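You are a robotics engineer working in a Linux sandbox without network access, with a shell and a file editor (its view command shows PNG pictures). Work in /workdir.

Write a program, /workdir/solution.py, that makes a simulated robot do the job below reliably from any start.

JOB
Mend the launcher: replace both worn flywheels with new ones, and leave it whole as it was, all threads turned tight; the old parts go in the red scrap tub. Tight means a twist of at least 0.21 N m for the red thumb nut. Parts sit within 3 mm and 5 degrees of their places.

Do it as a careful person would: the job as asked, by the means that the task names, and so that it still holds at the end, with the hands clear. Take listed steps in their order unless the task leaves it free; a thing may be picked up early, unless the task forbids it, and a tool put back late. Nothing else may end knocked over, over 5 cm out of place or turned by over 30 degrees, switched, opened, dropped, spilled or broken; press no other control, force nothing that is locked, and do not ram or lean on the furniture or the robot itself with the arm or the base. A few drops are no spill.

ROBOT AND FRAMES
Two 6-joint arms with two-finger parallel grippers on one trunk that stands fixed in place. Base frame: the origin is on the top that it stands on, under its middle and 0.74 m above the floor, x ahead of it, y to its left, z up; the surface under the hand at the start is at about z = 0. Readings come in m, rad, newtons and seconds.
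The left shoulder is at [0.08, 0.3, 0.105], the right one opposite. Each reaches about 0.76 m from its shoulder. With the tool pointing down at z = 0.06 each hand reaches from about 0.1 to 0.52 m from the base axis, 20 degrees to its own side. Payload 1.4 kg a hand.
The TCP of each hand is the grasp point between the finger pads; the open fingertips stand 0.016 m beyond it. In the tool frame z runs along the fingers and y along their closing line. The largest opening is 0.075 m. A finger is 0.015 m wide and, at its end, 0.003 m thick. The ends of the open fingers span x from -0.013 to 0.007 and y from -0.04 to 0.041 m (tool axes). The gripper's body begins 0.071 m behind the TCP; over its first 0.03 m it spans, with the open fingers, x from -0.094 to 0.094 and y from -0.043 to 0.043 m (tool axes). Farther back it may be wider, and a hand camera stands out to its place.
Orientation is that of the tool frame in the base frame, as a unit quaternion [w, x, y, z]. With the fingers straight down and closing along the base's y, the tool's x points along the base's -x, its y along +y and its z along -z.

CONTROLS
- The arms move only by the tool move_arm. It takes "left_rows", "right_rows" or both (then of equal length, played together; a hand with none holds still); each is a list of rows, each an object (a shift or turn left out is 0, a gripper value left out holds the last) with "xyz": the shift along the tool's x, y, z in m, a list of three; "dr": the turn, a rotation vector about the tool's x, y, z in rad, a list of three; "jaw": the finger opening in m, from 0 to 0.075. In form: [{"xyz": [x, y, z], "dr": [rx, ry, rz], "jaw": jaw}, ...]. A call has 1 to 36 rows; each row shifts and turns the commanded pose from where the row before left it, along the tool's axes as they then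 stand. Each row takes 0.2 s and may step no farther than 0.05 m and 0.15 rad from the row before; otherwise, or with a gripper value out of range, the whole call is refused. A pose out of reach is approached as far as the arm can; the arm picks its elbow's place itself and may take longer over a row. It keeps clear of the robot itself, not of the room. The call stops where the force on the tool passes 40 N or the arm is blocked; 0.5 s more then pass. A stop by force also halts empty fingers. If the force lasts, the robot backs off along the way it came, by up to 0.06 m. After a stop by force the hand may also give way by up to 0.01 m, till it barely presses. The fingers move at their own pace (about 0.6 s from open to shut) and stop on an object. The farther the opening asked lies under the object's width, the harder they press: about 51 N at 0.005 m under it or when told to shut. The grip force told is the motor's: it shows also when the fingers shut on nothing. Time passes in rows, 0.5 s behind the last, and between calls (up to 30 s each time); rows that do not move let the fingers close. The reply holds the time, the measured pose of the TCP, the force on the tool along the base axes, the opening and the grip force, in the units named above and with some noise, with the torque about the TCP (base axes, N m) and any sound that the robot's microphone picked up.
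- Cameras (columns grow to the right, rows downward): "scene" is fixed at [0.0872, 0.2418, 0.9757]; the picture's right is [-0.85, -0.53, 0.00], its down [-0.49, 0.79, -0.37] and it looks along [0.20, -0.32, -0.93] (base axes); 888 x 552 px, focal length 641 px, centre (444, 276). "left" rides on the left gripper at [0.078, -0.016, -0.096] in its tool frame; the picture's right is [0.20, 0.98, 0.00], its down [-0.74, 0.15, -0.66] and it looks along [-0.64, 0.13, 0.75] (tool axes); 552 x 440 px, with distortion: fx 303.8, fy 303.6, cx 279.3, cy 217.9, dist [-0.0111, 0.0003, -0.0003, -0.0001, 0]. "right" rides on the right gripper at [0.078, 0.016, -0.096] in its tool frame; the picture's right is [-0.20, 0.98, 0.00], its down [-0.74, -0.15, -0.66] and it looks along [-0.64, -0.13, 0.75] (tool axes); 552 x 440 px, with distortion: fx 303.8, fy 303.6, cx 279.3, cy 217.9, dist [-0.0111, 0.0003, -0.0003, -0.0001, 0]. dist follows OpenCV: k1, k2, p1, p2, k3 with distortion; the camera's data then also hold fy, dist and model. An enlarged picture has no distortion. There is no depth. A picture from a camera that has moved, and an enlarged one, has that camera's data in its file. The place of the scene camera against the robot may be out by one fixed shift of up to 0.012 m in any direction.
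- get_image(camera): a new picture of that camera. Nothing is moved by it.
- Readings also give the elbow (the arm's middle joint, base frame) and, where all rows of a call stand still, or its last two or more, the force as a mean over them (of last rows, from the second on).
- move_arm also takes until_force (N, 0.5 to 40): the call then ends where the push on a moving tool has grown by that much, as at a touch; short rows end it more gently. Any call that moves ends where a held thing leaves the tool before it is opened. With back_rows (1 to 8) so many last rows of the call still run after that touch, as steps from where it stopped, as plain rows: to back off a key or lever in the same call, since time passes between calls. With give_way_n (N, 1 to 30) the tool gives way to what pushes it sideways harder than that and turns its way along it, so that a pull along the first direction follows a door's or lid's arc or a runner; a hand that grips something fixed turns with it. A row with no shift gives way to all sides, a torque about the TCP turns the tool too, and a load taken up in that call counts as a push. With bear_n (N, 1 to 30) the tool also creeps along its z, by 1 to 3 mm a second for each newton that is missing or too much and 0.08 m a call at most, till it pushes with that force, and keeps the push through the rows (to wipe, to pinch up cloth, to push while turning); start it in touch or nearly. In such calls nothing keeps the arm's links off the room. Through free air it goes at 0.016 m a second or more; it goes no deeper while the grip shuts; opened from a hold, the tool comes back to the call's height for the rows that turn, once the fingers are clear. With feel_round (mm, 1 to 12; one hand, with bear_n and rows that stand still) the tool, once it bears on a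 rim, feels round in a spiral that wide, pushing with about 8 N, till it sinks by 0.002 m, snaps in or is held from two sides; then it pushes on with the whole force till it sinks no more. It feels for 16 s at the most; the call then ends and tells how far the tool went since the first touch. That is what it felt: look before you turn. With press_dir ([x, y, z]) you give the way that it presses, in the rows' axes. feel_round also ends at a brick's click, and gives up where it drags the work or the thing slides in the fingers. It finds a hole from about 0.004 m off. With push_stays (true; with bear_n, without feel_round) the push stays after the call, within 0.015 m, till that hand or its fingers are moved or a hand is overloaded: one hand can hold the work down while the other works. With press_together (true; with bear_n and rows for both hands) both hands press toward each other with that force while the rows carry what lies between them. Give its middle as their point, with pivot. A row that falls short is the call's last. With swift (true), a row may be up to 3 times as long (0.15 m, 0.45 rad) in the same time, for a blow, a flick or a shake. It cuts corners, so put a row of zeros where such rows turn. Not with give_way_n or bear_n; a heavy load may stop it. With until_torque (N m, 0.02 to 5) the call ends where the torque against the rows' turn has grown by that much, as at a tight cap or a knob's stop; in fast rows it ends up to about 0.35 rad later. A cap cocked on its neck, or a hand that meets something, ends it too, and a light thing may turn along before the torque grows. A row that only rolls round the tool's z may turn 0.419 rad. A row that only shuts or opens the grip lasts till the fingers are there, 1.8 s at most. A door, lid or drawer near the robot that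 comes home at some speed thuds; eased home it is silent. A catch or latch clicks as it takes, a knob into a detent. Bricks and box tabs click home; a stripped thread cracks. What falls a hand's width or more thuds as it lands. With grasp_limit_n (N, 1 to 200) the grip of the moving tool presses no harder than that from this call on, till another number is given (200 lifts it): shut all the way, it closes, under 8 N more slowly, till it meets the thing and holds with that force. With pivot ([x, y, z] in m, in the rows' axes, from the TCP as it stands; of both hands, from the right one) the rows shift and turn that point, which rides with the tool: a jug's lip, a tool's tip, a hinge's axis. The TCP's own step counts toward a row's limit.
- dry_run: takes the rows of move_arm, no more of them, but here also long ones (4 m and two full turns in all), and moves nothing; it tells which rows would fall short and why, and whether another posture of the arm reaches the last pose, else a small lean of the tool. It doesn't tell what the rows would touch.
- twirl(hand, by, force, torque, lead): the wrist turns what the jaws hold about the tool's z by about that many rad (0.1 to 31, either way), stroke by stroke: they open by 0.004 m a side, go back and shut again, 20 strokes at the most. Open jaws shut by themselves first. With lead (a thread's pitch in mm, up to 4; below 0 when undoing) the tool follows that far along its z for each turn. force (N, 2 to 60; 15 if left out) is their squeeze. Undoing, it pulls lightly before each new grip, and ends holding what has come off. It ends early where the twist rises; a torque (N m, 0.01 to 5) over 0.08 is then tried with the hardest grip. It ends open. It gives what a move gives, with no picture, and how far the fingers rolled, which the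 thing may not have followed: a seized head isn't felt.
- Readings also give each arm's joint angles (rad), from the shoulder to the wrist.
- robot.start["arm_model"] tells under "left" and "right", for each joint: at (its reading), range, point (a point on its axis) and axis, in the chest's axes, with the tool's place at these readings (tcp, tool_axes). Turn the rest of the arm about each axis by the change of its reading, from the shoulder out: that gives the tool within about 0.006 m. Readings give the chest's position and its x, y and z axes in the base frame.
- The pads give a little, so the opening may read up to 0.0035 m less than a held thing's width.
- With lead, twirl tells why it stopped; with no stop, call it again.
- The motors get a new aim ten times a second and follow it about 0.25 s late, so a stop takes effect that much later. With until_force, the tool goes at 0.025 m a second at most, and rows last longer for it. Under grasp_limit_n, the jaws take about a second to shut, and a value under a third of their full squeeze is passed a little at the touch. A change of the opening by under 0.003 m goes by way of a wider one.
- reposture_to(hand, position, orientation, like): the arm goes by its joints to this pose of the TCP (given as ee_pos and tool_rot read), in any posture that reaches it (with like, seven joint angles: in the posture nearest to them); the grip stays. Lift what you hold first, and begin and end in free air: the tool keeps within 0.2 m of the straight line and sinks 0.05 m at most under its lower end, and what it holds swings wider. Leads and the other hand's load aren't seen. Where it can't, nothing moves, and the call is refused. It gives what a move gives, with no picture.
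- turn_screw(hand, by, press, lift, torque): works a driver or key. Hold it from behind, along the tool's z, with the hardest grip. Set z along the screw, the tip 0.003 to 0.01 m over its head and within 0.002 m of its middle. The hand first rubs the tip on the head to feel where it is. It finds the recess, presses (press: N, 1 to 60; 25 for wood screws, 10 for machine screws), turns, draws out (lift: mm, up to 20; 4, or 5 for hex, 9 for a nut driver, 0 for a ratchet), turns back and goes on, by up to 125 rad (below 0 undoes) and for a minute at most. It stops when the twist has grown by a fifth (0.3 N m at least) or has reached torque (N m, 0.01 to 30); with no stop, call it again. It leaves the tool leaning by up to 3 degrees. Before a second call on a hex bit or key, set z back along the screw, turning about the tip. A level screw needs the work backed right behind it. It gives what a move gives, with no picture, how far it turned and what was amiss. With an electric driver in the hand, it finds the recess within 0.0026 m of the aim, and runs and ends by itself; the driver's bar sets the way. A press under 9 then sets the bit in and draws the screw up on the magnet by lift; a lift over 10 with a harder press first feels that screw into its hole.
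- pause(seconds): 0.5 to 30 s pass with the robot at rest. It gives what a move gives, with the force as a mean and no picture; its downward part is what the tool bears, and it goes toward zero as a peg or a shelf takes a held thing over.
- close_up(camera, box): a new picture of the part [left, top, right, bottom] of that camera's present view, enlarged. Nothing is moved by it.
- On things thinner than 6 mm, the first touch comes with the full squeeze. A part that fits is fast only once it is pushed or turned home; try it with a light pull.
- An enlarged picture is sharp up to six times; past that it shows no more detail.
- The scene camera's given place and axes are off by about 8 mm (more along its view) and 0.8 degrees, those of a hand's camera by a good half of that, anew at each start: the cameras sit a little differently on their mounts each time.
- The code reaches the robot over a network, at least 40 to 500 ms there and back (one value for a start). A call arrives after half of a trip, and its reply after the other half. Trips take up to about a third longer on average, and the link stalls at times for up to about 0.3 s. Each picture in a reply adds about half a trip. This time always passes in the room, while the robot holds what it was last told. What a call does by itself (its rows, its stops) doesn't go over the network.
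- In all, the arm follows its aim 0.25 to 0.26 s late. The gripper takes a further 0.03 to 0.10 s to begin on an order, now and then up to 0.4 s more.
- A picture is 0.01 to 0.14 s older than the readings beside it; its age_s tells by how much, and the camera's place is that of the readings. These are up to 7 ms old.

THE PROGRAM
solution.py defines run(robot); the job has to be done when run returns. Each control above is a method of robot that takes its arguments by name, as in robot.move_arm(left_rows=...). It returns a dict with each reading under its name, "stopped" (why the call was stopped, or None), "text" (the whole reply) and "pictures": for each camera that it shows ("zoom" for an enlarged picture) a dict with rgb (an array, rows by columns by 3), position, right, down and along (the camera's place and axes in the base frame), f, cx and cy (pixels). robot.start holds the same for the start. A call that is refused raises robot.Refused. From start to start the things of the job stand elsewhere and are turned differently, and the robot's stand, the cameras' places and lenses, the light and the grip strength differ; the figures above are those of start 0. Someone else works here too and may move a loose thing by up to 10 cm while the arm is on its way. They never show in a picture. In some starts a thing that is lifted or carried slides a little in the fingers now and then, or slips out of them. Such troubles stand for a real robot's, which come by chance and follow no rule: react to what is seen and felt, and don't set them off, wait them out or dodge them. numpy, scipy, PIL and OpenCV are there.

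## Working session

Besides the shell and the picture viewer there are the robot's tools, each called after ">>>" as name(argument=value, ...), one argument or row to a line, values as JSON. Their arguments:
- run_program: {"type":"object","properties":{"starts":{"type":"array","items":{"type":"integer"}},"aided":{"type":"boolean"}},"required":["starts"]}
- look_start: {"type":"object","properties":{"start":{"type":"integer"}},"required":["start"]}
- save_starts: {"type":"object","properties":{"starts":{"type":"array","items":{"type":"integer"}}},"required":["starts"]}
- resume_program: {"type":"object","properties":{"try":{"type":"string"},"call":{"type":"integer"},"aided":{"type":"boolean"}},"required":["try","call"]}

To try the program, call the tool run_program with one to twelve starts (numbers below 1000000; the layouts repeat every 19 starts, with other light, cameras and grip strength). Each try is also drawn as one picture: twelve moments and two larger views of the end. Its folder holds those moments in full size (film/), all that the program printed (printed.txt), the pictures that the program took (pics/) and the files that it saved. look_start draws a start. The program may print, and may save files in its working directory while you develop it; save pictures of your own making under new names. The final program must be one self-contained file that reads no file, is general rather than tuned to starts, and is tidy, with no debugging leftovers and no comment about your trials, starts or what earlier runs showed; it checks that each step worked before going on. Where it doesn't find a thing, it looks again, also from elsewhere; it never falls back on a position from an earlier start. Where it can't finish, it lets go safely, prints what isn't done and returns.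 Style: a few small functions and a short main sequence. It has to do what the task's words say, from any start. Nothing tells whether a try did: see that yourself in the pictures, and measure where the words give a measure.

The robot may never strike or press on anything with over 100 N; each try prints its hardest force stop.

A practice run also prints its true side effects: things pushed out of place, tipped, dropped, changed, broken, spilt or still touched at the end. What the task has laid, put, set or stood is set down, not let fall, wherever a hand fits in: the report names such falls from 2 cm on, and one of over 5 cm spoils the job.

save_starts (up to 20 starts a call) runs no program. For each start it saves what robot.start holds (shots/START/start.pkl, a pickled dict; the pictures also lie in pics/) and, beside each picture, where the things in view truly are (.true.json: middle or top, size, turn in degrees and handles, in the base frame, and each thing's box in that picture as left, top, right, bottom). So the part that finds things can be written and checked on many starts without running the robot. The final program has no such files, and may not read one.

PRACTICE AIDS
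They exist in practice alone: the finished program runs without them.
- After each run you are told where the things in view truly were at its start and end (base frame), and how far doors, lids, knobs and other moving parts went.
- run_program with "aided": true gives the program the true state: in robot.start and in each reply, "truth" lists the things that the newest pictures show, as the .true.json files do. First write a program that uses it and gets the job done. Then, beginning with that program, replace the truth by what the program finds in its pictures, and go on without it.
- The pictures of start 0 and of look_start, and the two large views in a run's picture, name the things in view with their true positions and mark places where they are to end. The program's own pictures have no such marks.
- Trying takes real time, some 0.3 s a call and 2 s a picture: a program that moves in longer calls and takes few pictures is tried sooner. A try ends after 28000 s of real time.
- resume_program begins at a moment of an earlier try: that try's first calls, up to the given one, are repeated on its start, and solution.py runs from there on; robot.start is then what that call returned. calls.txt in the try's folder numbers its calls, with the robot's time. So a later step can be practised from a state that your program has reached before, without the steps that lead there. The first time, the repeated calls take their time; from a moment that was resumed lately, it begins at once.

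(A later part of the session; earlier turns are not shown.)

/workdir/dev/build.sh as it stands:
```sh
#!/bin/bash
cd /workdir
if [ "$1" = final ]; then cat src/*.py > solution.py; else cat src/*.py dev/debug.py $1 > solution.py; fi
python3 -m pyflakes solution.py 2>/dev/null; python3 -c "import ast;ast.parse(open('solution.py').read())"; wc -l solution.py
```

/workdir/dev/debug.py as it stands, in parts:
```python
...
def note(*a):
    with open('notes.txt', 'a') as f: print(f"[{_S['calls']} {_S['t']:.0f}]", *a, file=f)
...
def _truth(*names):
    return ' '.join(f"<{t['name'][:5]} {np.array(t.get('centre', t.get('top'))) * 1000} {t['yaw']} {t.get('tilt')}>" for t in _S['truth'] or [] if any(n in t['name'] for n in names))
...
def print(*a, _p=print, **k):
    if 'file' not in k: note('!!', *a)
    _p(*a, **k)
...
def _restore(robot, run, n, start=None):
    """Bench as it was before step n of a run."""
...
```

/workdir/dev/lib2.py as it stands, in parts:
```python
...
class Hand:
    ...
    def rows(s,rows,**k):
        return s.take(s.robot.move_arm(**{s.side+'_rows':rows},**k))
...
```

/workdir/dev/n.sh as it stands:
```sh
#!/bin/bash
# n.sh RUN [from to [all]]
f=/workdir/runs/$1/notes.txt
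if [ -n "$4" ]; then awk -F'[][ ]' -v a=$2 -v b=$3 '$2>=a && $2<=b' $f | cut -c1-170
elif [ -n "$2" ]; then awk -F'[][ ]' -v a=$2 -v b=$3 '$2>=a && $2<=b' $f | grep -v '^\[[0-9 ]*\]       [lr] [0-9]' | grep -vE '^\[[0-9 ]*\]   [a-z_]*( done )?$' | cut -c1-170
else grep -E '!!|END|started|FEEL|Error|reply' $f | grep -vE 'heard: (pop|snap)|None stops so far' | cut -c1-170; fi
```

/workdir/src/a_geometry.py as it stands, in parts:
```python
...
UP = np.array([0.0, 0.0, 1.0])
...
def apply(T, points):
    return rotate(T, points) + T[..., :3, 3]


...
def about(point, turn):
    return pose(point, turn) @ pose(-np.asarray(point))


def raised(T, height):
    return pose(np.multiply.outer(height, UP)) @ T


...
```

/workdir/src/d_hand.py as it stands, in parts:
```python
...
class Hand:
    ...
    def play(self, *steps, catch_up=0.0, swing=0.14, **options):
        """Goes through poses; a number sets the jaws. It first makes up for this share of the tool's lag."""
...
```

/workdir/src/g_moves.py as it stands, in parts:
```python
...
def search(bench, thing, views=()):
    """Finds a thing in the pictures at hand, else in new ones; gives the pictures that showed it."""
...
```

View /tmp/a.png

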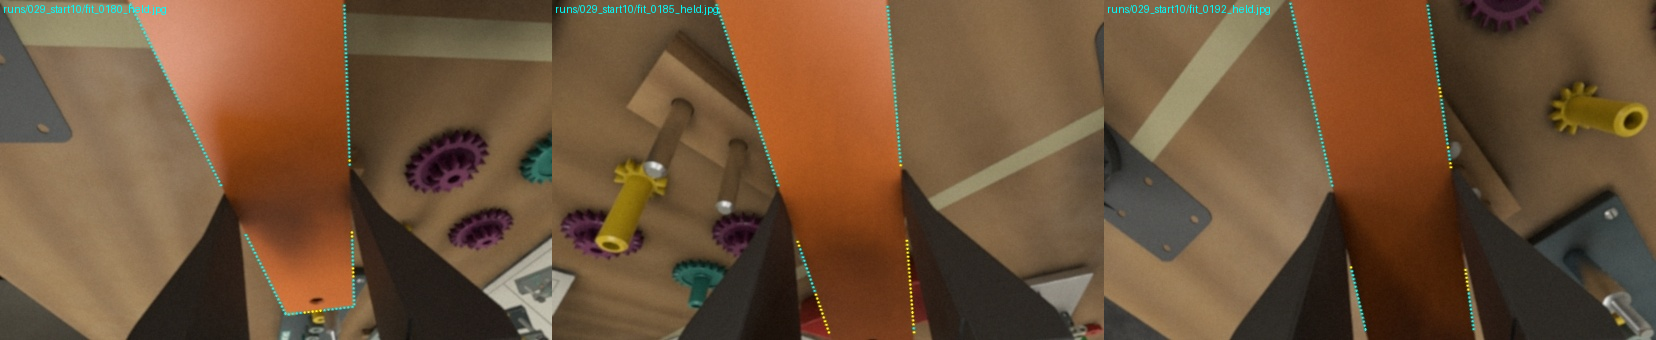

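View /workdir/runs/029_start10/film.png

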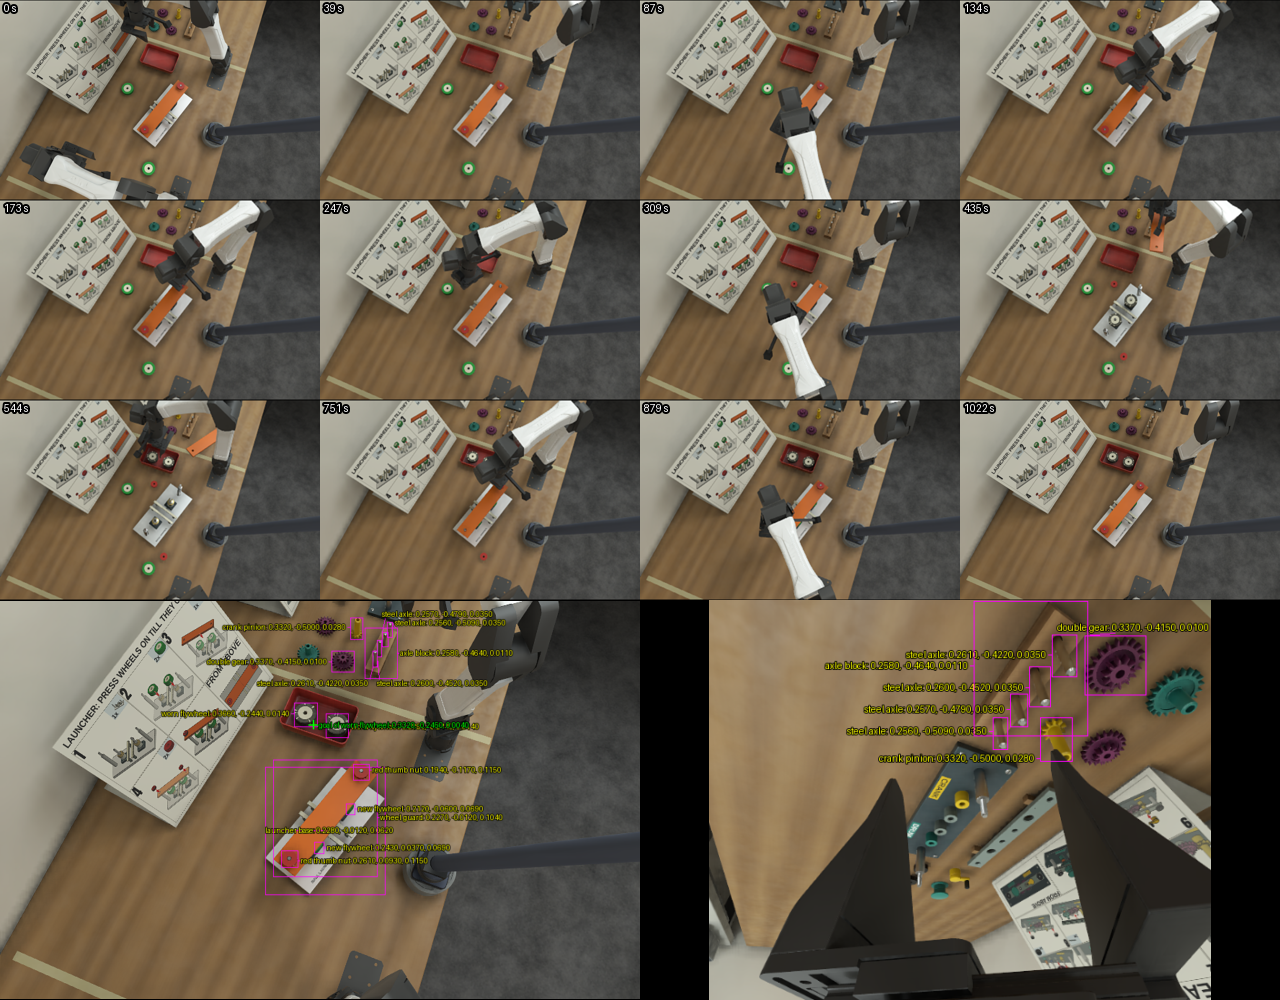

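```bash
cd /workdir && cat > dev/u1.py <<'E'
import re,sys,glob
for f in sorted(sum([glob.glob(f'runs/{a}*/notes.txt') for a in sys.argv[1:]],[])):
    on=False
    for l in open(f):
        if ' unscrew turns' in l: on=True; rows=[]; head=l.split('unscrew')[1][:26].strip()
        elif on and ('unscrew done' in l or '!!' in l):
            on=False
            print(f.split('/')[1][4:], head, 'OK' if 'done' in l else '!!', '| m', ' '.join(f'{r[0]:.2f}' for r in rows[-5:]), '| miss', ' '.join(f'{r[1]:.1f}' for r in rows[1::4]), '/', ' '.join(f'{r[1]:.1f}' for r in rows[-3:]), 'z', ' '.join(f'{r[2]:.1f}' for r in rows[-3:]))
        elif on:
            m=re.search(r' [lr] (\d+) at .*miss \[(.*?)\].* m (\S+) w (\S+) g (\S+)',l)
            if m and float(m[5])>20 and int(m[1])>2:
                v=[float(x) for x in m[2].split()]; rows.append((float(m[3]),(v[0]**2+v[1]**2)**.5,v[2]))
E
python3 dev/u1.py 029; dev/n.sh 029_start16 130 157 all | grep 'g [56]' | cut -c1-130; dev/n.sh 029_start16 100 123 | cut -c1-200
```

```text
start10 turns -0.0 arc -1.2 1.2 < OK | m -0.07 -0.10 -0.04 0.01 -0.05 | miss 0.8 2.3 2.3 3.1 3.1 / 2.6 2.3 3.1 z 0.6 0.8 0.7
start10 turns 0.0 arc -1.0 1.0 OK | m -0.09 -0.10 -0.11 -0.05 -0.08 | miss 0.7 0.3 0.5 1.8 0.3 / 0.4 1.4 0.2 z -0.6 -0.7 -0.2
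start14 turns -0.0 arc -1.1 1.1 < OK | m -0.09 -0.09 -0.09 -0.06 -0.04 | miss 1.6 1.2 1.1 1.9 0.7 / 1.5 0.7 1.2 z 0.3 0.6 0.3
start14 turns -0.0 arc -1.3 1.3 OK | m -0.10 -0.10 -0.10 -0.10 -0.06 | miss 0.1 0.2 0.7 1.2 / 1.2 1.0 0.5 z 1.0 0.5 -0.2
start15 turns 0.0 arc -1.2 1.2 <l !! | m -0.09 -0.08 -0.13 -0.05 -0.08 | miss 1.9 2.9 4.5 4.1 / 4.2 4.5 5.5 z -2.7 -1.4 -2.3
start15 turns 5.6 arc -1.1 1.1 OK | m -0.04 -0.01 -0.06 | miss 1.1 / 0.5 1.1 1.4 z 0.9 0.5 0.4
start15 turns -0.0 arc -1.2 1.2 OK | m -0.07 -0.06 -0.07 -0.07 -0.05 | miss 0.3 0.6 1.1 0.9 / 0.7 0.2 0.9 z 1.4 1.6 1.0
start16 turns -0.0 arc -1.1 1.2 < OK | m -0.07 -0.07 -0.05 -0.05 -0.05 | miss 0.1 0.2 0.7 0.3 0.5 / 1.3 0.4 0.5 z -0.2 -1.0 -0.1
start16 turns -0.0 arc -1.0 0.9 !! | m -0.10 -0.03 -0.04 -0.11 -0.04 | miss 0.8 1.2 2.4 3.9 5.4 / 5.1 5.0 4.8 z 1.3 1.3 0.9
start16 turns 5.1 arc -0.9 0.8 !! | m -0.76 | miss  / 0.5 z 0.3
start16 turns 5.8 arc -0.9 0.9 !! | m -0.86 | miss  / 4.0 z 0.1
start16 turns 5.9 arc -0.9 0.9 !! | m -0.81 | miss  / 4.6 z -0.9
start16 turns 5.9 arc -0.8 0.9 <s OK | m -0.37 -0.05 | miss 9.9 / 3.8 9.9 z 0.7 1.3
start17 turns -0.0 arc -1.1 1.1 < OK | m -0.10 -0.06 -0.13 -0.04 -0.04 | miss 0.8 1.1 0.8 0.7 0.6 / 1.5 0.6 1.2 z -0.7 -1.2 -0.9
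start17 turns -0.0 arc -1.2 1.1 OK | m -0.08 -0.08 -0.07 -0.07 -0.04 | miss 0.7 1.4 1.6 1.1 2.1 / 1.3 1.2 2.1 z -0.3 -0.7 -1.1
start18 turns -0.0 arc -1.2 1.2 < OK | m -0.05 -0.07 -0.09 -0.06 -0.04 | miss 2.9 1.7 2.4 2.2 1.3 / 2.4 2.7 1.3 z -0.0 0.3 -0.5
start18 turns 0.0 arc -1.2 1.2 OK | m -0.04 -0.05 -0.05 -0.03 -0.04 | miss 0.8 0.0 0.7 0.6 0.7 / 0.6 0.6 0.7 z 0.8 1.3 0.7
start19 turns -0.0 arc -1.5 1.5 < OK | m -0.13 -0.10 -0.11 -0.05 -0.06 | miss 1.8 2.7 3.7 2.3 / 3.8 3.7 2.3 z 0.3 -0.4 0.8
start19 turns -0.0 arc -0.9 1.0 OK | m -0.12 -0.09 -0.09 -0.02 -0.06 | miss 1.3 1.5 2.0 1.6 1.6 1.7 / 1.6 1.6 1.7 z 1.2 0.9 1.2
start21 turns -0.0 arc -1.4 1.4 < OK | m -0.10 -0.08 -0.12 -0.08 -0.07 | miss 1.8 2.2 2.0 1.5 / 1.5 1.5 1.9 z -0.2 0.0 0.3
start21 turns -0.0 arc -1.5 1.3 OK | m -0.11 -0.06 -0.12 -0.01 -0.07 | miss 1.7 1.6 1.4 1.4 / 1.3 1.4 1.6 z -2.5 -1.0 -1.6
start24 turns -0.0 arc -1.4 1.4 < OK | m -0.11 -0.06 -0.09 -0.07 -0.04 | miss 3.1 1.5 2.7 4.8 / 3.3 4.8 3.0 z 0.8 0.3 0.6
start24 turns -0.0 arc -1.0 1.0 OK | m -0.09 -0.08 -0.12 -0.07 -0.05 | miss 1.2 1.4 1.3 3.1 2.2 / 2.2 1.8 2.3 z 1.6 0.8 1.9
start33 turns -0.0 arc -1.1 1.2 < OK | m -0.09 -0.09 -0.13 -0.09 -0.04 | miss 1.0 1.0 1.0 1.7 0.9 / 1.0 1.1 0.9 z -2.2 -0.2 -2.4
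start33 turns -0.0 arc -1.3 1.3 < OK | m -0.12 -0.01 -0.11 -0.02 -0.07 | miss 0.3 0.9 1.3 1.6 / 1.6 1.5 1.4 z -0.1 0.4 -0.1
start37 turns -0.0 arc -1.2 1.2 < OK | m -0.12 -0.08 -0.08 -0.14 -0.05 | miss 1.8 1.8 1.4 2.2 / 1.1 2.0 1.4 z -0.4 -0.1 -1.0
start37 turns -0.0 arc -1.3 1.3 OK | m -0.07 -0.08 -0.05 -0.05 -0.03 | miss 0.9 0.6 0.5 1.0 / 1.0 0.9 0.6 z 0.8 0.8 -0.3
start6 turns -0.0 arc -1.1 1.1 < OK | m -0.08 -0.09 -0.08 -0.06 -0.07 | miss 0.6 1.1 1.6 1.9 1.5 / 1.3 1.5 1.2 z -0.2 0.0 -0.4
start6 turns 0.0 arc -1.2 1.2 OK | m -0.08 -0.10 -0.07 -0.05 -0.07 | miss 0.4 0.2 0.8 0.7 0.3 / 0.9 0.3 0.3 z -0.1 0.3 -0.0
[131 376]       l 10 at [216.1 189.9 130.6] miss [ 0.9 -0.5  1.2] [-0.2  0.1  1. ] f [-3.9  4.2 -0.1] m -0.09 w 28.1 g 59.7
[133 382]       l 10 at [214.7 190.2 131. ] miss [ 2.3 -0.8  1.2] [-0.1 -0.4  0.9] f [-1.7  1.3 -0.4] m -0.02 w 28.9 g 59.6
[135 388]       l 10 at [214.2 190.  132. ] miss [ 2.8 -0.7  0.6] [-0.2 -0.1  1.2] f [1.2 0.7 2.6] m -0.09 w 28.1 g 59.5
[137 394]       l 10 at [214.5 190.1 131.9] miss [ 2.5 -0.7  1. ] [-0.1 -0.2  1.1] f [-0.5  0.9  0.9] m -0.06 w 28.5 g 60.1
[139 400]       l 10 at [213.9 190.3 132.1] miss [ 3.1 -0.9  1.2] [-0.1 -0.5  0.9] f [-3.8  2.9 -0.5] m -0.07 w 28.5 g 59.7
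[141 406]       l 10 at [213.2 190.2 132. ] miss [ 3.8 -0.8  1.6] [-0.2 -0.7  1.1] f [-3.1  3.2 -0.3] m -0.1 w 28.1 g 60.1
[143 413]       l 10 at [214.  190.4 132.6] miss [ 3.  -1.   1.5] [ 0.1 -0.4  1. ] f [0.3 3.1 0.7] m -0.09 w 28.9 g 59.8
[145 419]       l 10 at [214.2 190.4 133.6] miss [ 2.8 -1.   0.8] [-0.2 -0.3  1.1] f [1.3 3.4 0.8] m -0.08 w 28.1 g 59.3
[147 425]       l 10 at [212.4 190.8 133.8] miss [ 4.6 -1.5  1. ] [ 0.1 -0.8  0.9] f [-2.9  3.3  0. ] m -0.1 w 28.9 g 60.3
[149 432]       l 10 at [211.7 190.4 133.8] miss [ 5.3 -1.1  1.3] [ 0.2 -1.1  1.4] f [-0.9  1.5  1. ] m -0.03 w 28.1 g 59.9
[151 438]       l 10 at [212.2 191.  134.2] miss [ 4.8 -1.6  1.3] [-0.1 -0.7  1.2] f [0.1 0.5 0.8] m -0.04 w 28.1 g 59.1
[153 444]       l 10 at [212.2 190.8 134.6] miss [ 4.8 -1.5  1.3] [ 0.  -1.   1.4] f [-0.5  1.9  1.5] m -0.11 w 28.9 g 59.9
[155 450]       l 10 at [212.5 191.  135.2] miss [ 4.5 -1.6  0.9] [-0.3 -0.6  1.3] f [-3.   0.7  0.1] m -0.04 w 27.7 g 59.7
[101 297]     load thumb nut 30/33 shift [-0.08  0.07  1.22] turn [-0.06  0.69  0.  ]
[107 307]     locate thumb nut r107 44/45,45/45 sd=2.0 at [195.24 -75.52  -0.3 ] yaw -0.4 d=[ 0.24 -0.52  0.16]
[107 307]   let_go done <thumb 190 -79 7 y-26 t0>
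[107 307] MOVE 2 set_aside thumb nut  real 496
[107 307]   plan thumb nut at [218.63 191.76 108.14] left tilt 0.2 relay False
[111 317]     locate launcher l111 220/279,225/282,222/279 sd=0.4 at [252.66  85.32  -0.24] yaw 108.1 d=[-0.72 -1.28 -0.28] e=[-0.88 -0.68  0.36] [0.18 0.18 0.18]
[111 317]     off_seat thumb nut 36/45,36/45,36/45 -0.5
[114 323]   unscrew turns -0.0 arc -1.0 0.9 
```

```bash
cd /workdir && grep -E 'plan thumb|unscrew turns' runs/029_start{15,16,19,24,10,18,37}/notes.txt | grep -B1 'unscrew turns -\?0.0' | grep plan | cut -c1-130; sed -n 160,170p runs/029_start16/calls.txt | cut -c1-150
cat > exp/e5.py <<'E'
def _run(robot):
    bench = _restore(robot, '029_start16', 2)
    hand = bench.hands[0]; T = hand.tool
    def show(tag):
        robot.get_image(camera='left'); note(tag, _truth('nut'))
    show('before')
    hand.play(0, grasp_limit_n=200)
    for h in (0.002, 0.004, 0.006, 0.008, 0.012):
        hand.play(raised(T, h), raised(T, h)); show(f'lift {h}')
E
dev/build.sh exp/e5.py
```

```text
runs/029_start15/notes.txt:[56 112]   plan thumb nut at [297.39 -63.42 108.25] right tilt 0.2 relay False
runs/029_start15/notes.txt:[121 278]   plan thumb nut at [239.7  148.17 108.05] left tilt 0.2 relay False
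runs/029_start16/notes.txt:[56 134]   plan thumb nut at [287.97 -17.5  107.73] right tilt 0.3 relay False
runs/029_start16/notes.txt:[107 307]   plan thumb nut at [218.63 191.76 108.14] left tilt 0.2 relay False
runs/029_start19/notes.txt:[57 133]   plan thumb nut at [199.91 -16.04 108.12] right tilt 0.1 relay False
runs/029_start19/notes.txt:[100 259]   plan thumb nut at [229.18 201.9  107.93] left tilt 0.3 relay False
runs/029_start24/notes.txt:[57 122]   plan thumb nut at [227.12 -33.11 107.65] right tilt 0.1 relay False
runs/029_start24/notes.txt:[102 248]   plan thumb nut at [222.23 187.22 108.15] left tilt 0.2 relay False
runs/029_start10/notes.txt:[56 112]   plan thumb nut at [ 201.2  -117.45  108.45] right tilt 0.2 relay False
runs/029_start10/notes.txt:[107 254]   plan thumb nut at [267.63  92.54 108.21] left tilt 0.2 relay False
runs/029_start18/notes.txt:[57 121]   plan thumb nut at [200.69 -33.69 108.16] right tilt 0.2 relay False
runs/029_start18/notes.txt:[108 274]   plan thumb nut at [320.76 150.52 108.94] left tilt 0.1 relay False
runs/029_start37/notes.txt:[57 131]   plan thumb nut at [200.34 -33.33 108.56] right tilt 0.2 relay False
runs/029_start37/notes.txt:[106 283]   plan thumb nut at [320.03 150.89 109.29] left tilt 0.2 relay False
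160 461.2 s move_arm
161 463.0 s move_arm
162 463.4 s get_image
163 465.7 s move_arm
164 467.6 s move_arm
165 469.5 s move_arm
166 471.7 s move_arm
167 474.4 s move_arm
168 477.3 s move_arm
169 478.8 s move_arm
170 480.6 s move_arm
1469 solution.py
```

>>> resume_program(
  try="029_start16",
  call=165,
  aided=true,
)

```text
start 16: the program ran to its end; ended at 483 s after 13 calls; force stops 0; side effects: bl nut0 is still touched; picture: runs/030_start16/film.png
truly, at the start (base frame, m): launcher base middle [0.247, 0.086, 0.062], turned -72.0 degrees; wheel guard middle [0.247, 0.086, 0.104], turned -72.0 degrees; new flywheel middle [0.412, 0.009, 0.01], turned 46.0 degrees; new flywheel middle [0.249, 0.29, 0.01], turned 53.0 degrees; red thumb nut middle [0.213, 0.191, 0.115], turned -72.0 degrees; red thumb nut middle [0.282, -0.018, 0.115], turned -72.0 degrees; worn flywheel middle [0.231, 0.135, 0.069], turned -72.0 degrees; worn flywheel middle [0.263, 0.038, 0.069], turned -72.0 degrees; red scrap tub top [0.332, -0.145, 0.004], turned -90.0 degrees; drum gear middle [0.422, -0.305, 0.018], turned -79.0 degrees; double gear middle [0.337, -0.315, 0.01], turned -73.0 degrees; double gear middle [0.412, -0.395, 0.01], turned -56.0 degrees; crank pinion middle [0.332, -0.4, 0.028], turned -90.0 degrees; steel axle middle [0.252, -0.32, 0.035], turned -90.0 degrees; steel axle middle [0.252, -0.35, 0.035], turned -90.0 degrees; axle block middle [0.252, -0.365, 0.011], turned -90.0 degrees
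truly, at the end (base frame, m): launcher base middle [0.244, 0.088, 0.063], turned -70.0 degrees; wheel guard middle [0.244, 0.087, 0.105], turned -70.0 degrees; new flywheel middle [0.412, 0.009, 0.01], turned 46.0 degrees; new flywheel middle [0.249, 0.29, 0.01], turned 53.0 degrees; red thumb nut middle [0.207, 0.191, 0.124], turned -49.0 degrees; red thumb nut middle [0.19, -0.079, 0.007], turned -26.0 degrees; worn flywheel middle [0.227, 0.136, 0.071], turned -70.0 degrees; worn flywheel middle [0.261, 0.04, 0.07], turned -70.0 degrees; steel axle middle [0.252, -0.41, 0.035], turned -90.0 degrees; steel axle middle [0.252, -0.38, 0.035], turned -90.0 degrees; steel axle middle [0.252, -0.35, 0.035], turned -90.0 degrees; axle block middle [0.252, -0.365, 0.011], turned -90.0 degrees; steel axle middle [0.252, -0.32, 0.035], turned -90.0 degrees; crank pinion middle [0.332, -0.4, 0.028], turned -90.0 degrees; double gear middle [0.337, -0.315, 0.01], turned -73.0 degrees; double gear middle [0.412, -0.395, 0.01], turned -56.0 degrees
```

```bash
cd /workdir && cut -c1-150 runs/030_start16/notes.txt
```

```text
[2 471] before <red t [206. 191. 122.] -49.0 0> <red t [190. -79.   7.] -26.0 0>
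[3 473]       l 1 at [209.5 192.3 135.2] miss [0. 0. 0.] [0. 0. 0.] f [1.  1.2 0.6] m 0.02 w 28.5 g 60.0
[4 475]       l 2 at [209.5 192.3 135.3] miss [-0.3 -0.6  2.8] [-0.1  0.3 -0. ] f [ 0.3  1.3 -1.8] m 0.04 w 28.5 g 60.3
[5 475] lift 0.002 <red t [206. 191. 122.] -49.0 0> <red t [190. -79.   7.] -26.0 0>
[6 476]       l 2 at [209.5 192.4 135.4] miss [-0.3 -0.7  4.7] [-0.1  0.3 -0. ] f [ 0.1  1.5 -4.8] m -0.02 w 28.5 g 59.4
[7 476] lift 0.004 <red t [206. 191. 122.] -49.0 0> <red t [190. -79.   7.] -26.0 0>
[8 478]       l 2 at [209.5 192.4 135.4] miss [-0.3 -0.7  6.7] [-0.3  0.2 -0. ] f [-0.7  2.  -6.9] m -0.03 w 28.5 g 60.0
[9 478] lift 0.006 <red t [206. 191. 123.] -49.0 0> <red t [190. -79.   7.] -26.0 0>
[10 480]       l 2 at [209.8 192.3 136.4] miss [-0.6 -0.6  7.7] [-0.5 -0.1 -0. ] f [-0.2  0.8 -7.5] m -0.07 w 28.5 g 60.0
[11 480] lift 0.008 <red t [206. 191. 123.] -49.0 0> <red t [190. -79.   7.] -26.0 0>
[12 482]       l 2 at [210.6 192.  137.7] miss [-1.4 -0.3 10.4] [-0.7 -0.2 -0. ] f [ 0.1  1.1 -8.7] m -0.06 w 28.5 g 60.2
[13 482] lift 0.012 <red t [207. 191. 124.] -49.0 0> <red t [190. -79.   7.] -26.0 0>
[13 482] END real 647
```

```bash
cd /workdir && cat > exp/e5.py <<'E'
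def _run(robot):
    bench = _restore(robot, '029_start16', 2)
    hand = bench.hands[0]; T = hand.tool; c = apply(T, np.array([0, 0, 0.01]))
    def show(tag):
        robot.get_image(camera='left'); note(tag, _truth('nut', 'launcher b'))
    hand.play(0, grasp_limit_n=200)
    for a in (0.1, 0.2, 0.0, -0.2, -0.4, -0.6, -0.8, -0.4, 0, 0.15, 0.3, 0.45):
        hand.play(about(c, a * UP) @ T); show(f'turn {a}')
E
dev/build.sh exp/e5.py
```

```text
1468 solution.py
```

>>> resume_program(
  try="029_start16",
  call=165,
  aided=true,
)

```text
start 16: the program ran to its end; ended at 495 s after 26 calls; force stops 0; side effects: bl nut0 is still touched; picture: runs/031_start16/film.png
truly, at the start (base frame, m): launcher base middle [0.247, 0.086, 0.062], turned -72.0 degrees; wheel guard middle [0.247, 0.086, 0.104], turned -72.0 degrees; new flywheel middle [0.412, 0.009, 0.01], turned 46.0 degrees; new flywheel middle [0.249, 0.29, 0.01], turned 53.0 degrees; red thumb nut middle [0.213, 0.191, 0.115], turned -72.0 degrees; red thumb nut middle [0.282, -0.018, 0.115], turned -72.0 degrees; worn flywheel middle [0.231, 0.135, 0.069], turned -72.0 degrees; worn flywheel middle [0.263, 0.038, 0.069], turned -72.0 degrees; red scrap tub top [0.332, -0.145, 0.004], turned -90.0 degrees; drum gear middle [0.422, -0.305, 0.018], turned -79.0 degrees; double gear middle [0.337, -0.315, 0.01], turned -73.0 degrees; double gear middle [0.412, -0.395, 0.01], turned -56.0 degrees; crank pinion middle [0.332, -0.4, 0.028], turned -90.0 degrees; steel axle middle [0.252, -0.32, 0.035], turned -90.0 degrees; steel axle middle [0.252, -0.35, 0.035], turned -90.0 degrees; axle block middle [0.252, -0.365, 0.011], turned -90.0 degrees
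truly, at the end (base frame, m): launcher base middle [0.243, 0.088, 0.062], turned -70.0 degrees; wheel guard middle [0.243, 0.088, 0.104], turned -70.0 degrees; new flywheel middle [0.412, 0.009, 0.01], turned 46.0 degrees; new flywheel middle [0.249, 0.29, 0.01], turned 53.0 degrees; red thumb nut middle [0.205, 0.191, 0.123], turned -27.0 degrees; red thumb nut middle [0.19, -0.079, 0.007], turned -26.0 degrees; worn flywheel middle [0.226, 0.136, 0.069], turned -70.0 degrees; worn flywheel middle [0.261, 0.04, 0.069], turned -70.0 degrees; steel axle middle [0.252, -0.41, 0.035], turned -90.0 degrees; steel axle middle [0.252, -0.38, 0.035], turned -90.0 degrees; steel axle middle [0.252, -0.35, 0.035], turned -90.0 degrees; axle block middle [0.252, -0.365, 0.011], turned -90.0 degrees; steel axle middle [0.252, -0.32, 0.035], turned -90.0 degrees; crank pinion middle [0.332, -0.4, 0.028], turned -90.0 degrees; double gear middle [0.337, -0.315, 0.01], turned -73.0 degrees; double gear middle [0.412, -0.395, 0.01], turned -56.0 degrees
```

```bash
cd /workdir && cut -c1-150 runs/031_start16/notes.txt | sed 's/<red t \[190.*//'
```

```text
[2 473]       l 1 at [209.4 192.3 135.4] miss [0. 0. 0.] [0. 0. 0.] f [ 0.9  1.2 -0.5] m 0.01 w 28.5 g 59.6
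[3 474]       l 1 at [209.4 192.3 135.5] miss [-0.3 -0.8  0.6] [-0.2  0.3  0.7] f [0.9 2.8 1.7] m 0.0 w 28.5 g 59.5
[4 474] turn 0.1 <launc [243.  88.  62.] -70.0 0> <red t [206. 191. 123.] -44.0 0> 
[5 476]       l 1 at [209.8 192.5 135.4] miss [-0.8 -1.1  0.7] [-0.5  0.5  3.9] f [ 2.1  1.7 -0.6] m -0.61 w 28.5 g 59.8
[6 476] turn 0.2 <launc [243.  88.  62.] -70.0 0> <red t [205. 191. 123.] -43.0 0> 
[7 477]       l 1 at [209.6 192.2 135.4] miss [-0.4 -0.5  0.7] [-0.2  0.4 -0.4] f [0.5 0.7 0. ] m 0.05 w 28.5 g 59.0
[8 477] turn 0.0 <launc [243.  88.  62.] -70.0 0> <red t [205. 191. 122.] -50.0 0> 
[9 479]       l 1 at [210.1 192.9 135.2] miss [-0.5 -1.   0.9] [-0.   0.3 -0.8] f [-1.1 -1.1  2.6] m 0.09 w 28.5 g 59.1
[10 479] turn -0.2 <launc [243.  88.  62.] -70.0 0> <red t [205. 191. 122.] -62.0 0> 
[11 481]       l 1 at [210.  192.8 135.2] miss [-0.2 -0.7  0.9] [ 0.1  0.4 -0.5] f [1.5 0.7 0.4] m 0.06 w 28.1 g 59.2
[12 481] turn -0.4 <launc [243.  88.  62.] -70.0 0> <red t [205. 191. 122.] -73.0 0> 
[13 483]       l 1 at [210.1 192.7 135.2] miss [ 0.1 -0.5  0.9] [ 0.2  0.5 -1. ] f [2.4 1.7 0.9] m 0.11 w 28.1 g 59.4
[14 483] turn -0.6 <launc [243.  88.  62.] -70.0 0> <red t [205. 191. 122.] -84.0 0> 
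[15 485]       l 1 at [210.6 192.6 135.3] miss [ 0.  -0.3  0.8] [ 0.1  0.5 -1. ] f [2.5 1.1 1.8] m 0.13 w 28.1 g 59.2
[16 485] turn -0.8 <launc [243.  88.  62.] -70.0 0> <red t [205. 191. 122.] -96.0 0> 
[17 487]       l 1 at [210.2 192.8 135.3] miss [-0.4 -0.7  0.8] [-0.2  0.4  0.7] f [-2.  -0.2 -0.3] m -0.09 w 28.1 g 59.0
[18 487] turn -0.4 <launc [243.  88.  62.] -70.0 0> <red t [205. 191. 122.] -75.0 0> 
[19 489]       l 1 at [209.7 192.6 135.3] miss [-0.5 -0.9  0.8] [-0.2  0.3  0.8] f [ 0.7 -1.7  0.8] m -0.06 w 28.1 g 59.1
[20 489] turn 0 <launc [243.  88.  62.] -70.0 0> <red t [205. 191. 122.] -53.0 0> 
[21 491]       l 1 at [209.3 191.9 135.5] miss [-0.3 -0.5  0.6] [-0.1  0.3  0.5] f [ 0.9 -0.6  1.8] m -0.08 w 28.1 g 59.2
[22 491] turn 0.15 <launc [243.  88.  62.] -70.0 0> <red t [205. 191. 123.] -44.0 0> 
[23 493]       l 1 at [209.1 191.8 135.6] miss [-0.2 -0.7  0.5] [-0.3  0.6  0.5] f [-1.8  0.4  0.4] m -0.04 w 28.1 g 58.9
[24 493] turn 0.3 <launc [243.  88.  62.] -70.0 0> <red t [205. 191. 123.] -35.0 0> 
[25 495]       l 1 at [209.3 191.7 135.5] miss [-0.5 -0.8  0.6] [-0.   0.4  0.5] f [-1.2  0.   1.1] m -0.02 w 28.1 g 59.2
[26 495] turn 0.45 <launc [243.  88.  62.] -70.0 0> <red t [205. 191. 123.] -27.0 1> 
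[26 495] END real 63
```

```bash
cd /workdir && dev/n.sh 029_start33 164 182 | grep -v reply | cut -c1-170; echo; dev/n.sh 029_start10 238 250 | grep -v reply | cut -c1-170; echo;  dev/n.sh 029_start16 296 304 | cut -c1-170; cat runs/029_*/notes.txt | grep -E ' [lr] 5 at' | python3 -c "
import sys,re,numpy as np
z=np.array([float(re.search(r'miss \[(.*?)\]',l)[1].split()[2]) for l in sys.stdin]); print(len(z), np.sort(z)[:40], np.sort(z)[-10:])"
```

```text
[165 390]   pick done <wheel 275 70 149 y-68 t0>
[167 392]     load guard 134/147 shift [-0.56 -0.35 -1.18] turn [ 0.1  -0.52  0.03]
[168 394] !! Trying again: the left hand was stopped (stopped in row 5 (left hand): the held thing left the tool; the commanded pose is now the measured one).
[170 397]   make_safe done <wheel 149 32 4 y-76 t0>
[170 397] MOVE 4 scrap worn flywheel  real 627
[170 397]   plan worn flywheel at [291.81  18.29  59.47] right tilt 0.2 relay False
[174 409]     locate launcher r174 211/247,211/247,211/247 sd=0.3 at [272.45  68.78   1.16] yaw 111.7 d=[-0.64  2.85  1.57] e=[-2.1   0.86 -0.82] [-0.16 -0.36 -0.13]
[174 409]     off_seat worn flywheel 100/126,27/129,11/135 -0.7
[180 418]   pick done <worn  296 21 115 y-68 t1>
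[182 421]     load worn flywheel 113/122 shift [-1.21  0.09  0.08] turn [-0.09 -0.96 -0.  ]
[182 421]     locate scrap tub r182 111/137,111/137 sd=0.7 at [ 329.05 -247.3    -2.92] yaw 0.1 d=[0.99 3.34 0.37]

[239 546]     locate worn flywheel r239 100/120,97/120 sd=1.0 at [ 373.93 -247.14    0.11] yaw -94.1 d=[ 1.83 -0.79  0.23]
[239 546]   let_go done <worn  366 -244 14 y-152 t0>
[239 546] MOVE 6 fit_on new flywheel  real 893
[239 546]   plan new flywheel at [422.19 -62.17  -1.9 ] right tilt 0.0 relay False
[242 549]     locate new flywheel r242 4/132,135/135 sd=0.3 at [447.57 -14.57  -2.03] yaw -1.5 d=[25.37 47.59 -0.13]
[242 549] !! Trying again: the new flywheel has moved.
[244 552]   make_safe done <new f 445 -2 10 y-60 t0>
[244 552]   plan new flywheel at [447.57 -14.57  -2.03] right tilt 0.0 relay False
[247 554]     locate new flywheel r247 134/134,134/134 sd=0.4 at [451.88  -2.39  -1.92] yaw -0.3 d=[ 4.32 12.18  0.11]
[247 554] !! Trying again: the new flywheel has moved.
[249 556]   plan new flywheel at [451.88  -2.39  -1.92] right tilt 0.2 relay False

[296 734]     locate new flywheel l296 0/125 sd=None at [256.   291.41  -2.64] yaw -1.0 d=[ 0. -0. -0.]
[298 736]     locate new flywheel l298 0/132 sd=None at [256.   291.41  -2.64] yaw -1.0 d=[0. 0. 0.]
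[299 740]       reply None left hand out of reach, approached as far as the arm can: row 11 (row 11: joint 4 at its end (1 is at the shoulder); short by 0.013 m and 0.07 
[300 740]     locate new flywheel l300 0/71,64/64 sd=1.1 at [289.07 371.4   -2.07] yaw 1.3 d=[33.08 79.98  0.57]
[300 740] !! Trying again: the new flywheel has moved.
[302 743]       reply None left hand out of reach, approached as far as the arm can: row 1 (row 1: joint 4 at its end (1 is at the shoulder); short by 0.011 m and 0.017 r
[302 743]   make_safe done <new f 285 369 10 y49 t0>
[302 743]   plan new flywheel at [289.07 371.4   -2.07] left tilt 0.0 relay False
738 [-25.6 -21.5 -20.  -19.9 -19.5 -18.9 -18.6 -18.1 -17.4 -17.2 -16.3 -15.7
 -15.  -10.9 -10.2  -9.2  -8.9  -8.7  -8.4  -8.4  -8.2  -7.9  -7.8  -6.9
  -6.6  -5.   -4.3  -4.2  -4.2  -4.   -3.8  -3.7  -3.7  -3.7  -3.6  -3.6
  -3.5  -3.5  -3.4  -3.4] [3.4 3.5 3.6 3.8 4.  4.2 4.2 4.6 5.3 5.3]
```

```bash
cd /workdir && grep -h -B6 'left the tool' runs/025_start5/notes.txt | grep -v reply | cut -c1-150; python3 - <<'E'
import glob,re,numpy as np
n=0
for f in sorted(glob.glob('/workdir/runs/02[59]*/notes.txt')):
    for l in open(f):
        m=re.search(r'load (.*?) (\d+/\d+) shift \[(.*?)\] turn \[(.*?)\]',l)
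        if m:
            n+=1
            s=np.array(m[3].split(),float); t=np.array(m[4].split(),float); g,sh=map(int,m[2].split('/'))
            if np.abs(s).max()>2.5 or np.abs(t).max()>4 or g<0.5*sh: print(f.split('/')[3], l.strip()[:120])
print(n)
E
```

```text
[277 587]       l 5 at [244.3 349.8  16.7] miss [-0.  -0.2 -0.2] [-0.1  0.2 -0. ] f [-0.1  0.5  0.9] m 0.01 w 69.6 g 0.0
[278 588]       l 1 at [243.5 350.   15.9] miss [0. 0. 0.] [0. 0. 0.] f [ 1.3 -0.2  1.2] m 0.02 w 51.4 g 50.0
[279 589]       l 2 at [241.9 349.3  48. ] miss [2.4 0.2 5.5] [ 0.  -0.5  0.2] f [-0.6 -1.4 -2.4] m -0.02 w 51.4 g 50.4
[279 589]   pick done <wheel 244 349 36 y45 t0>
[279 589]   mount
[279 589]   slide_on
[280 592] !! Trying again: the left hand was stopped (stopped in row 8 (left hand): the held thing left the tool; the commanded pose is now the measur
025_start10 [101 241]     load thumb nut 28/34 shift [-2.75  0.08  0.08] turn [-0.07  1.01  0.  ]
025_start12 [155 397]     load thumb nut 28/32 shift [-2.69  0.12 -0.52] turn [-0.12 -0.01  0.01]
025_start12 [207 480]     load worn flywheel 113/128 shift [-1.83  0.06  3.45] turn [0.14 0.15 0.  ]
025_start3 [228 497]     load worn flywheel 112/120 shift [0.28 0.01 3.6 ] turn [ 0.04 -0.33  0.  ]
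025_start3 [244 524]     load worn flywheel 108/117 shift [-0.49 -0.02  2.73] turn [ 0.09  0.06 -0.01]
025_start4 [176 439]     load guard 136/150 shift [ 1.14 -0.29  4.28] turn [ 0.22 -0.31 -0.13]
025_start4 [256 588]     load new flywheel 123/126 shift [-2.95  0.12  1.33] turn [-0.06  0.26  0.01]
025_start5 [97 232]     load thumb nut 29/32 shift [-3.42  0.04 -0.61] turn [-0.04  0.02  0.  ]
025_start6 [104 261]     load thumb nut 13/32 shift [0. 0. 0.] turn [-0. -0. -0.]
025_start7 [189 482]     load worn flywheel 119/125 shift [-1.3   0.04  3.  ] turn [ 0.02 -0.44 -0.  ]
025_start7 [206 512]     load worn flywheel 115/123 shift [-3.34  0.09  0.73] turn [-0.07  0.97  0.  ]
025_start9 [166 431]     load thumb nut 31/33 shift [-2.67 -0.12  0.01] turn [ 0.08 -0.03  0.  ]
029_start10 [101 247]     load thumb nut 27/32 shift [-2.71  0.07 -0.01] turn [-0.06  1.14  0.  ]
029_start10 [185 449]     load guard 104/140 shift [-4.94  0.23  1.14] turn [ -0.14 -16.36   0.24]
029_start10 [192 464]     load guard 110/123 shift [-6.76 -0.26 -3.82] turn [  0.39 -21.39  -0.54]
029_start15 [200 462]     load worn flywheel 95/124 shift [-0.56  0.12  3.87] turn [-0.03 -1.2  -0.  ]
029_start16 [205 552]     load thumb nut 30/31 shift [-4.44 -0.1  -1.59] turn [ 0.11  0.72 -0.01]
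029_start16 [314 764]     load new flywheel 111/123 shift [-2.68 -0.14 -0.55] turn [ 0.1   0.37 -0.  ]
029_start17 [177 478]     load guard 128/140 shift [-2.46  0.23 -3.56] turn [ 0.26 -0.48  0.24]
029_start17 [212 544]     load worn flywheel 133/137 shift [-1.16 -0.14  2.51] turn [0.18 0.17 0.  ]
029_start17 [282 672]     load guard 123/136 shift [-0.78 -0.36  4.15] turn [0.36 0.22 0.03]
029_start19 [94 250]     load thumb nut 29/33 shift [-3.15  0.08 -0.23] turn [-0.08  0.18  0.  ]
029_start19 [194 506]     load worn flywheel 123/131 shift [0.82 0.09 2.71] turn [ 0.02 -0.32  0.01]
029_start21 [96 244]     load thumb nut 31/36 shift [-2.55  0.22  0.53] turn [-0.17 -0.3   0.  ]
029_start24 [96 240]     load thumb nut 28/35 shift [-3.45  0.12 -0.01] turn [-0.11 -0.21  0.  ]
029_start24 [155 392]     load thumb nut 28/35 shift [-2.95 -0.1  -0.59] turn [ 0.08 -0.31 -0.  ]
029_start33 [265 542]     load guard 99/146 shift [ 0.83 -0.    3.33] turn [ 0.03 -0.26  0.12]
353
```

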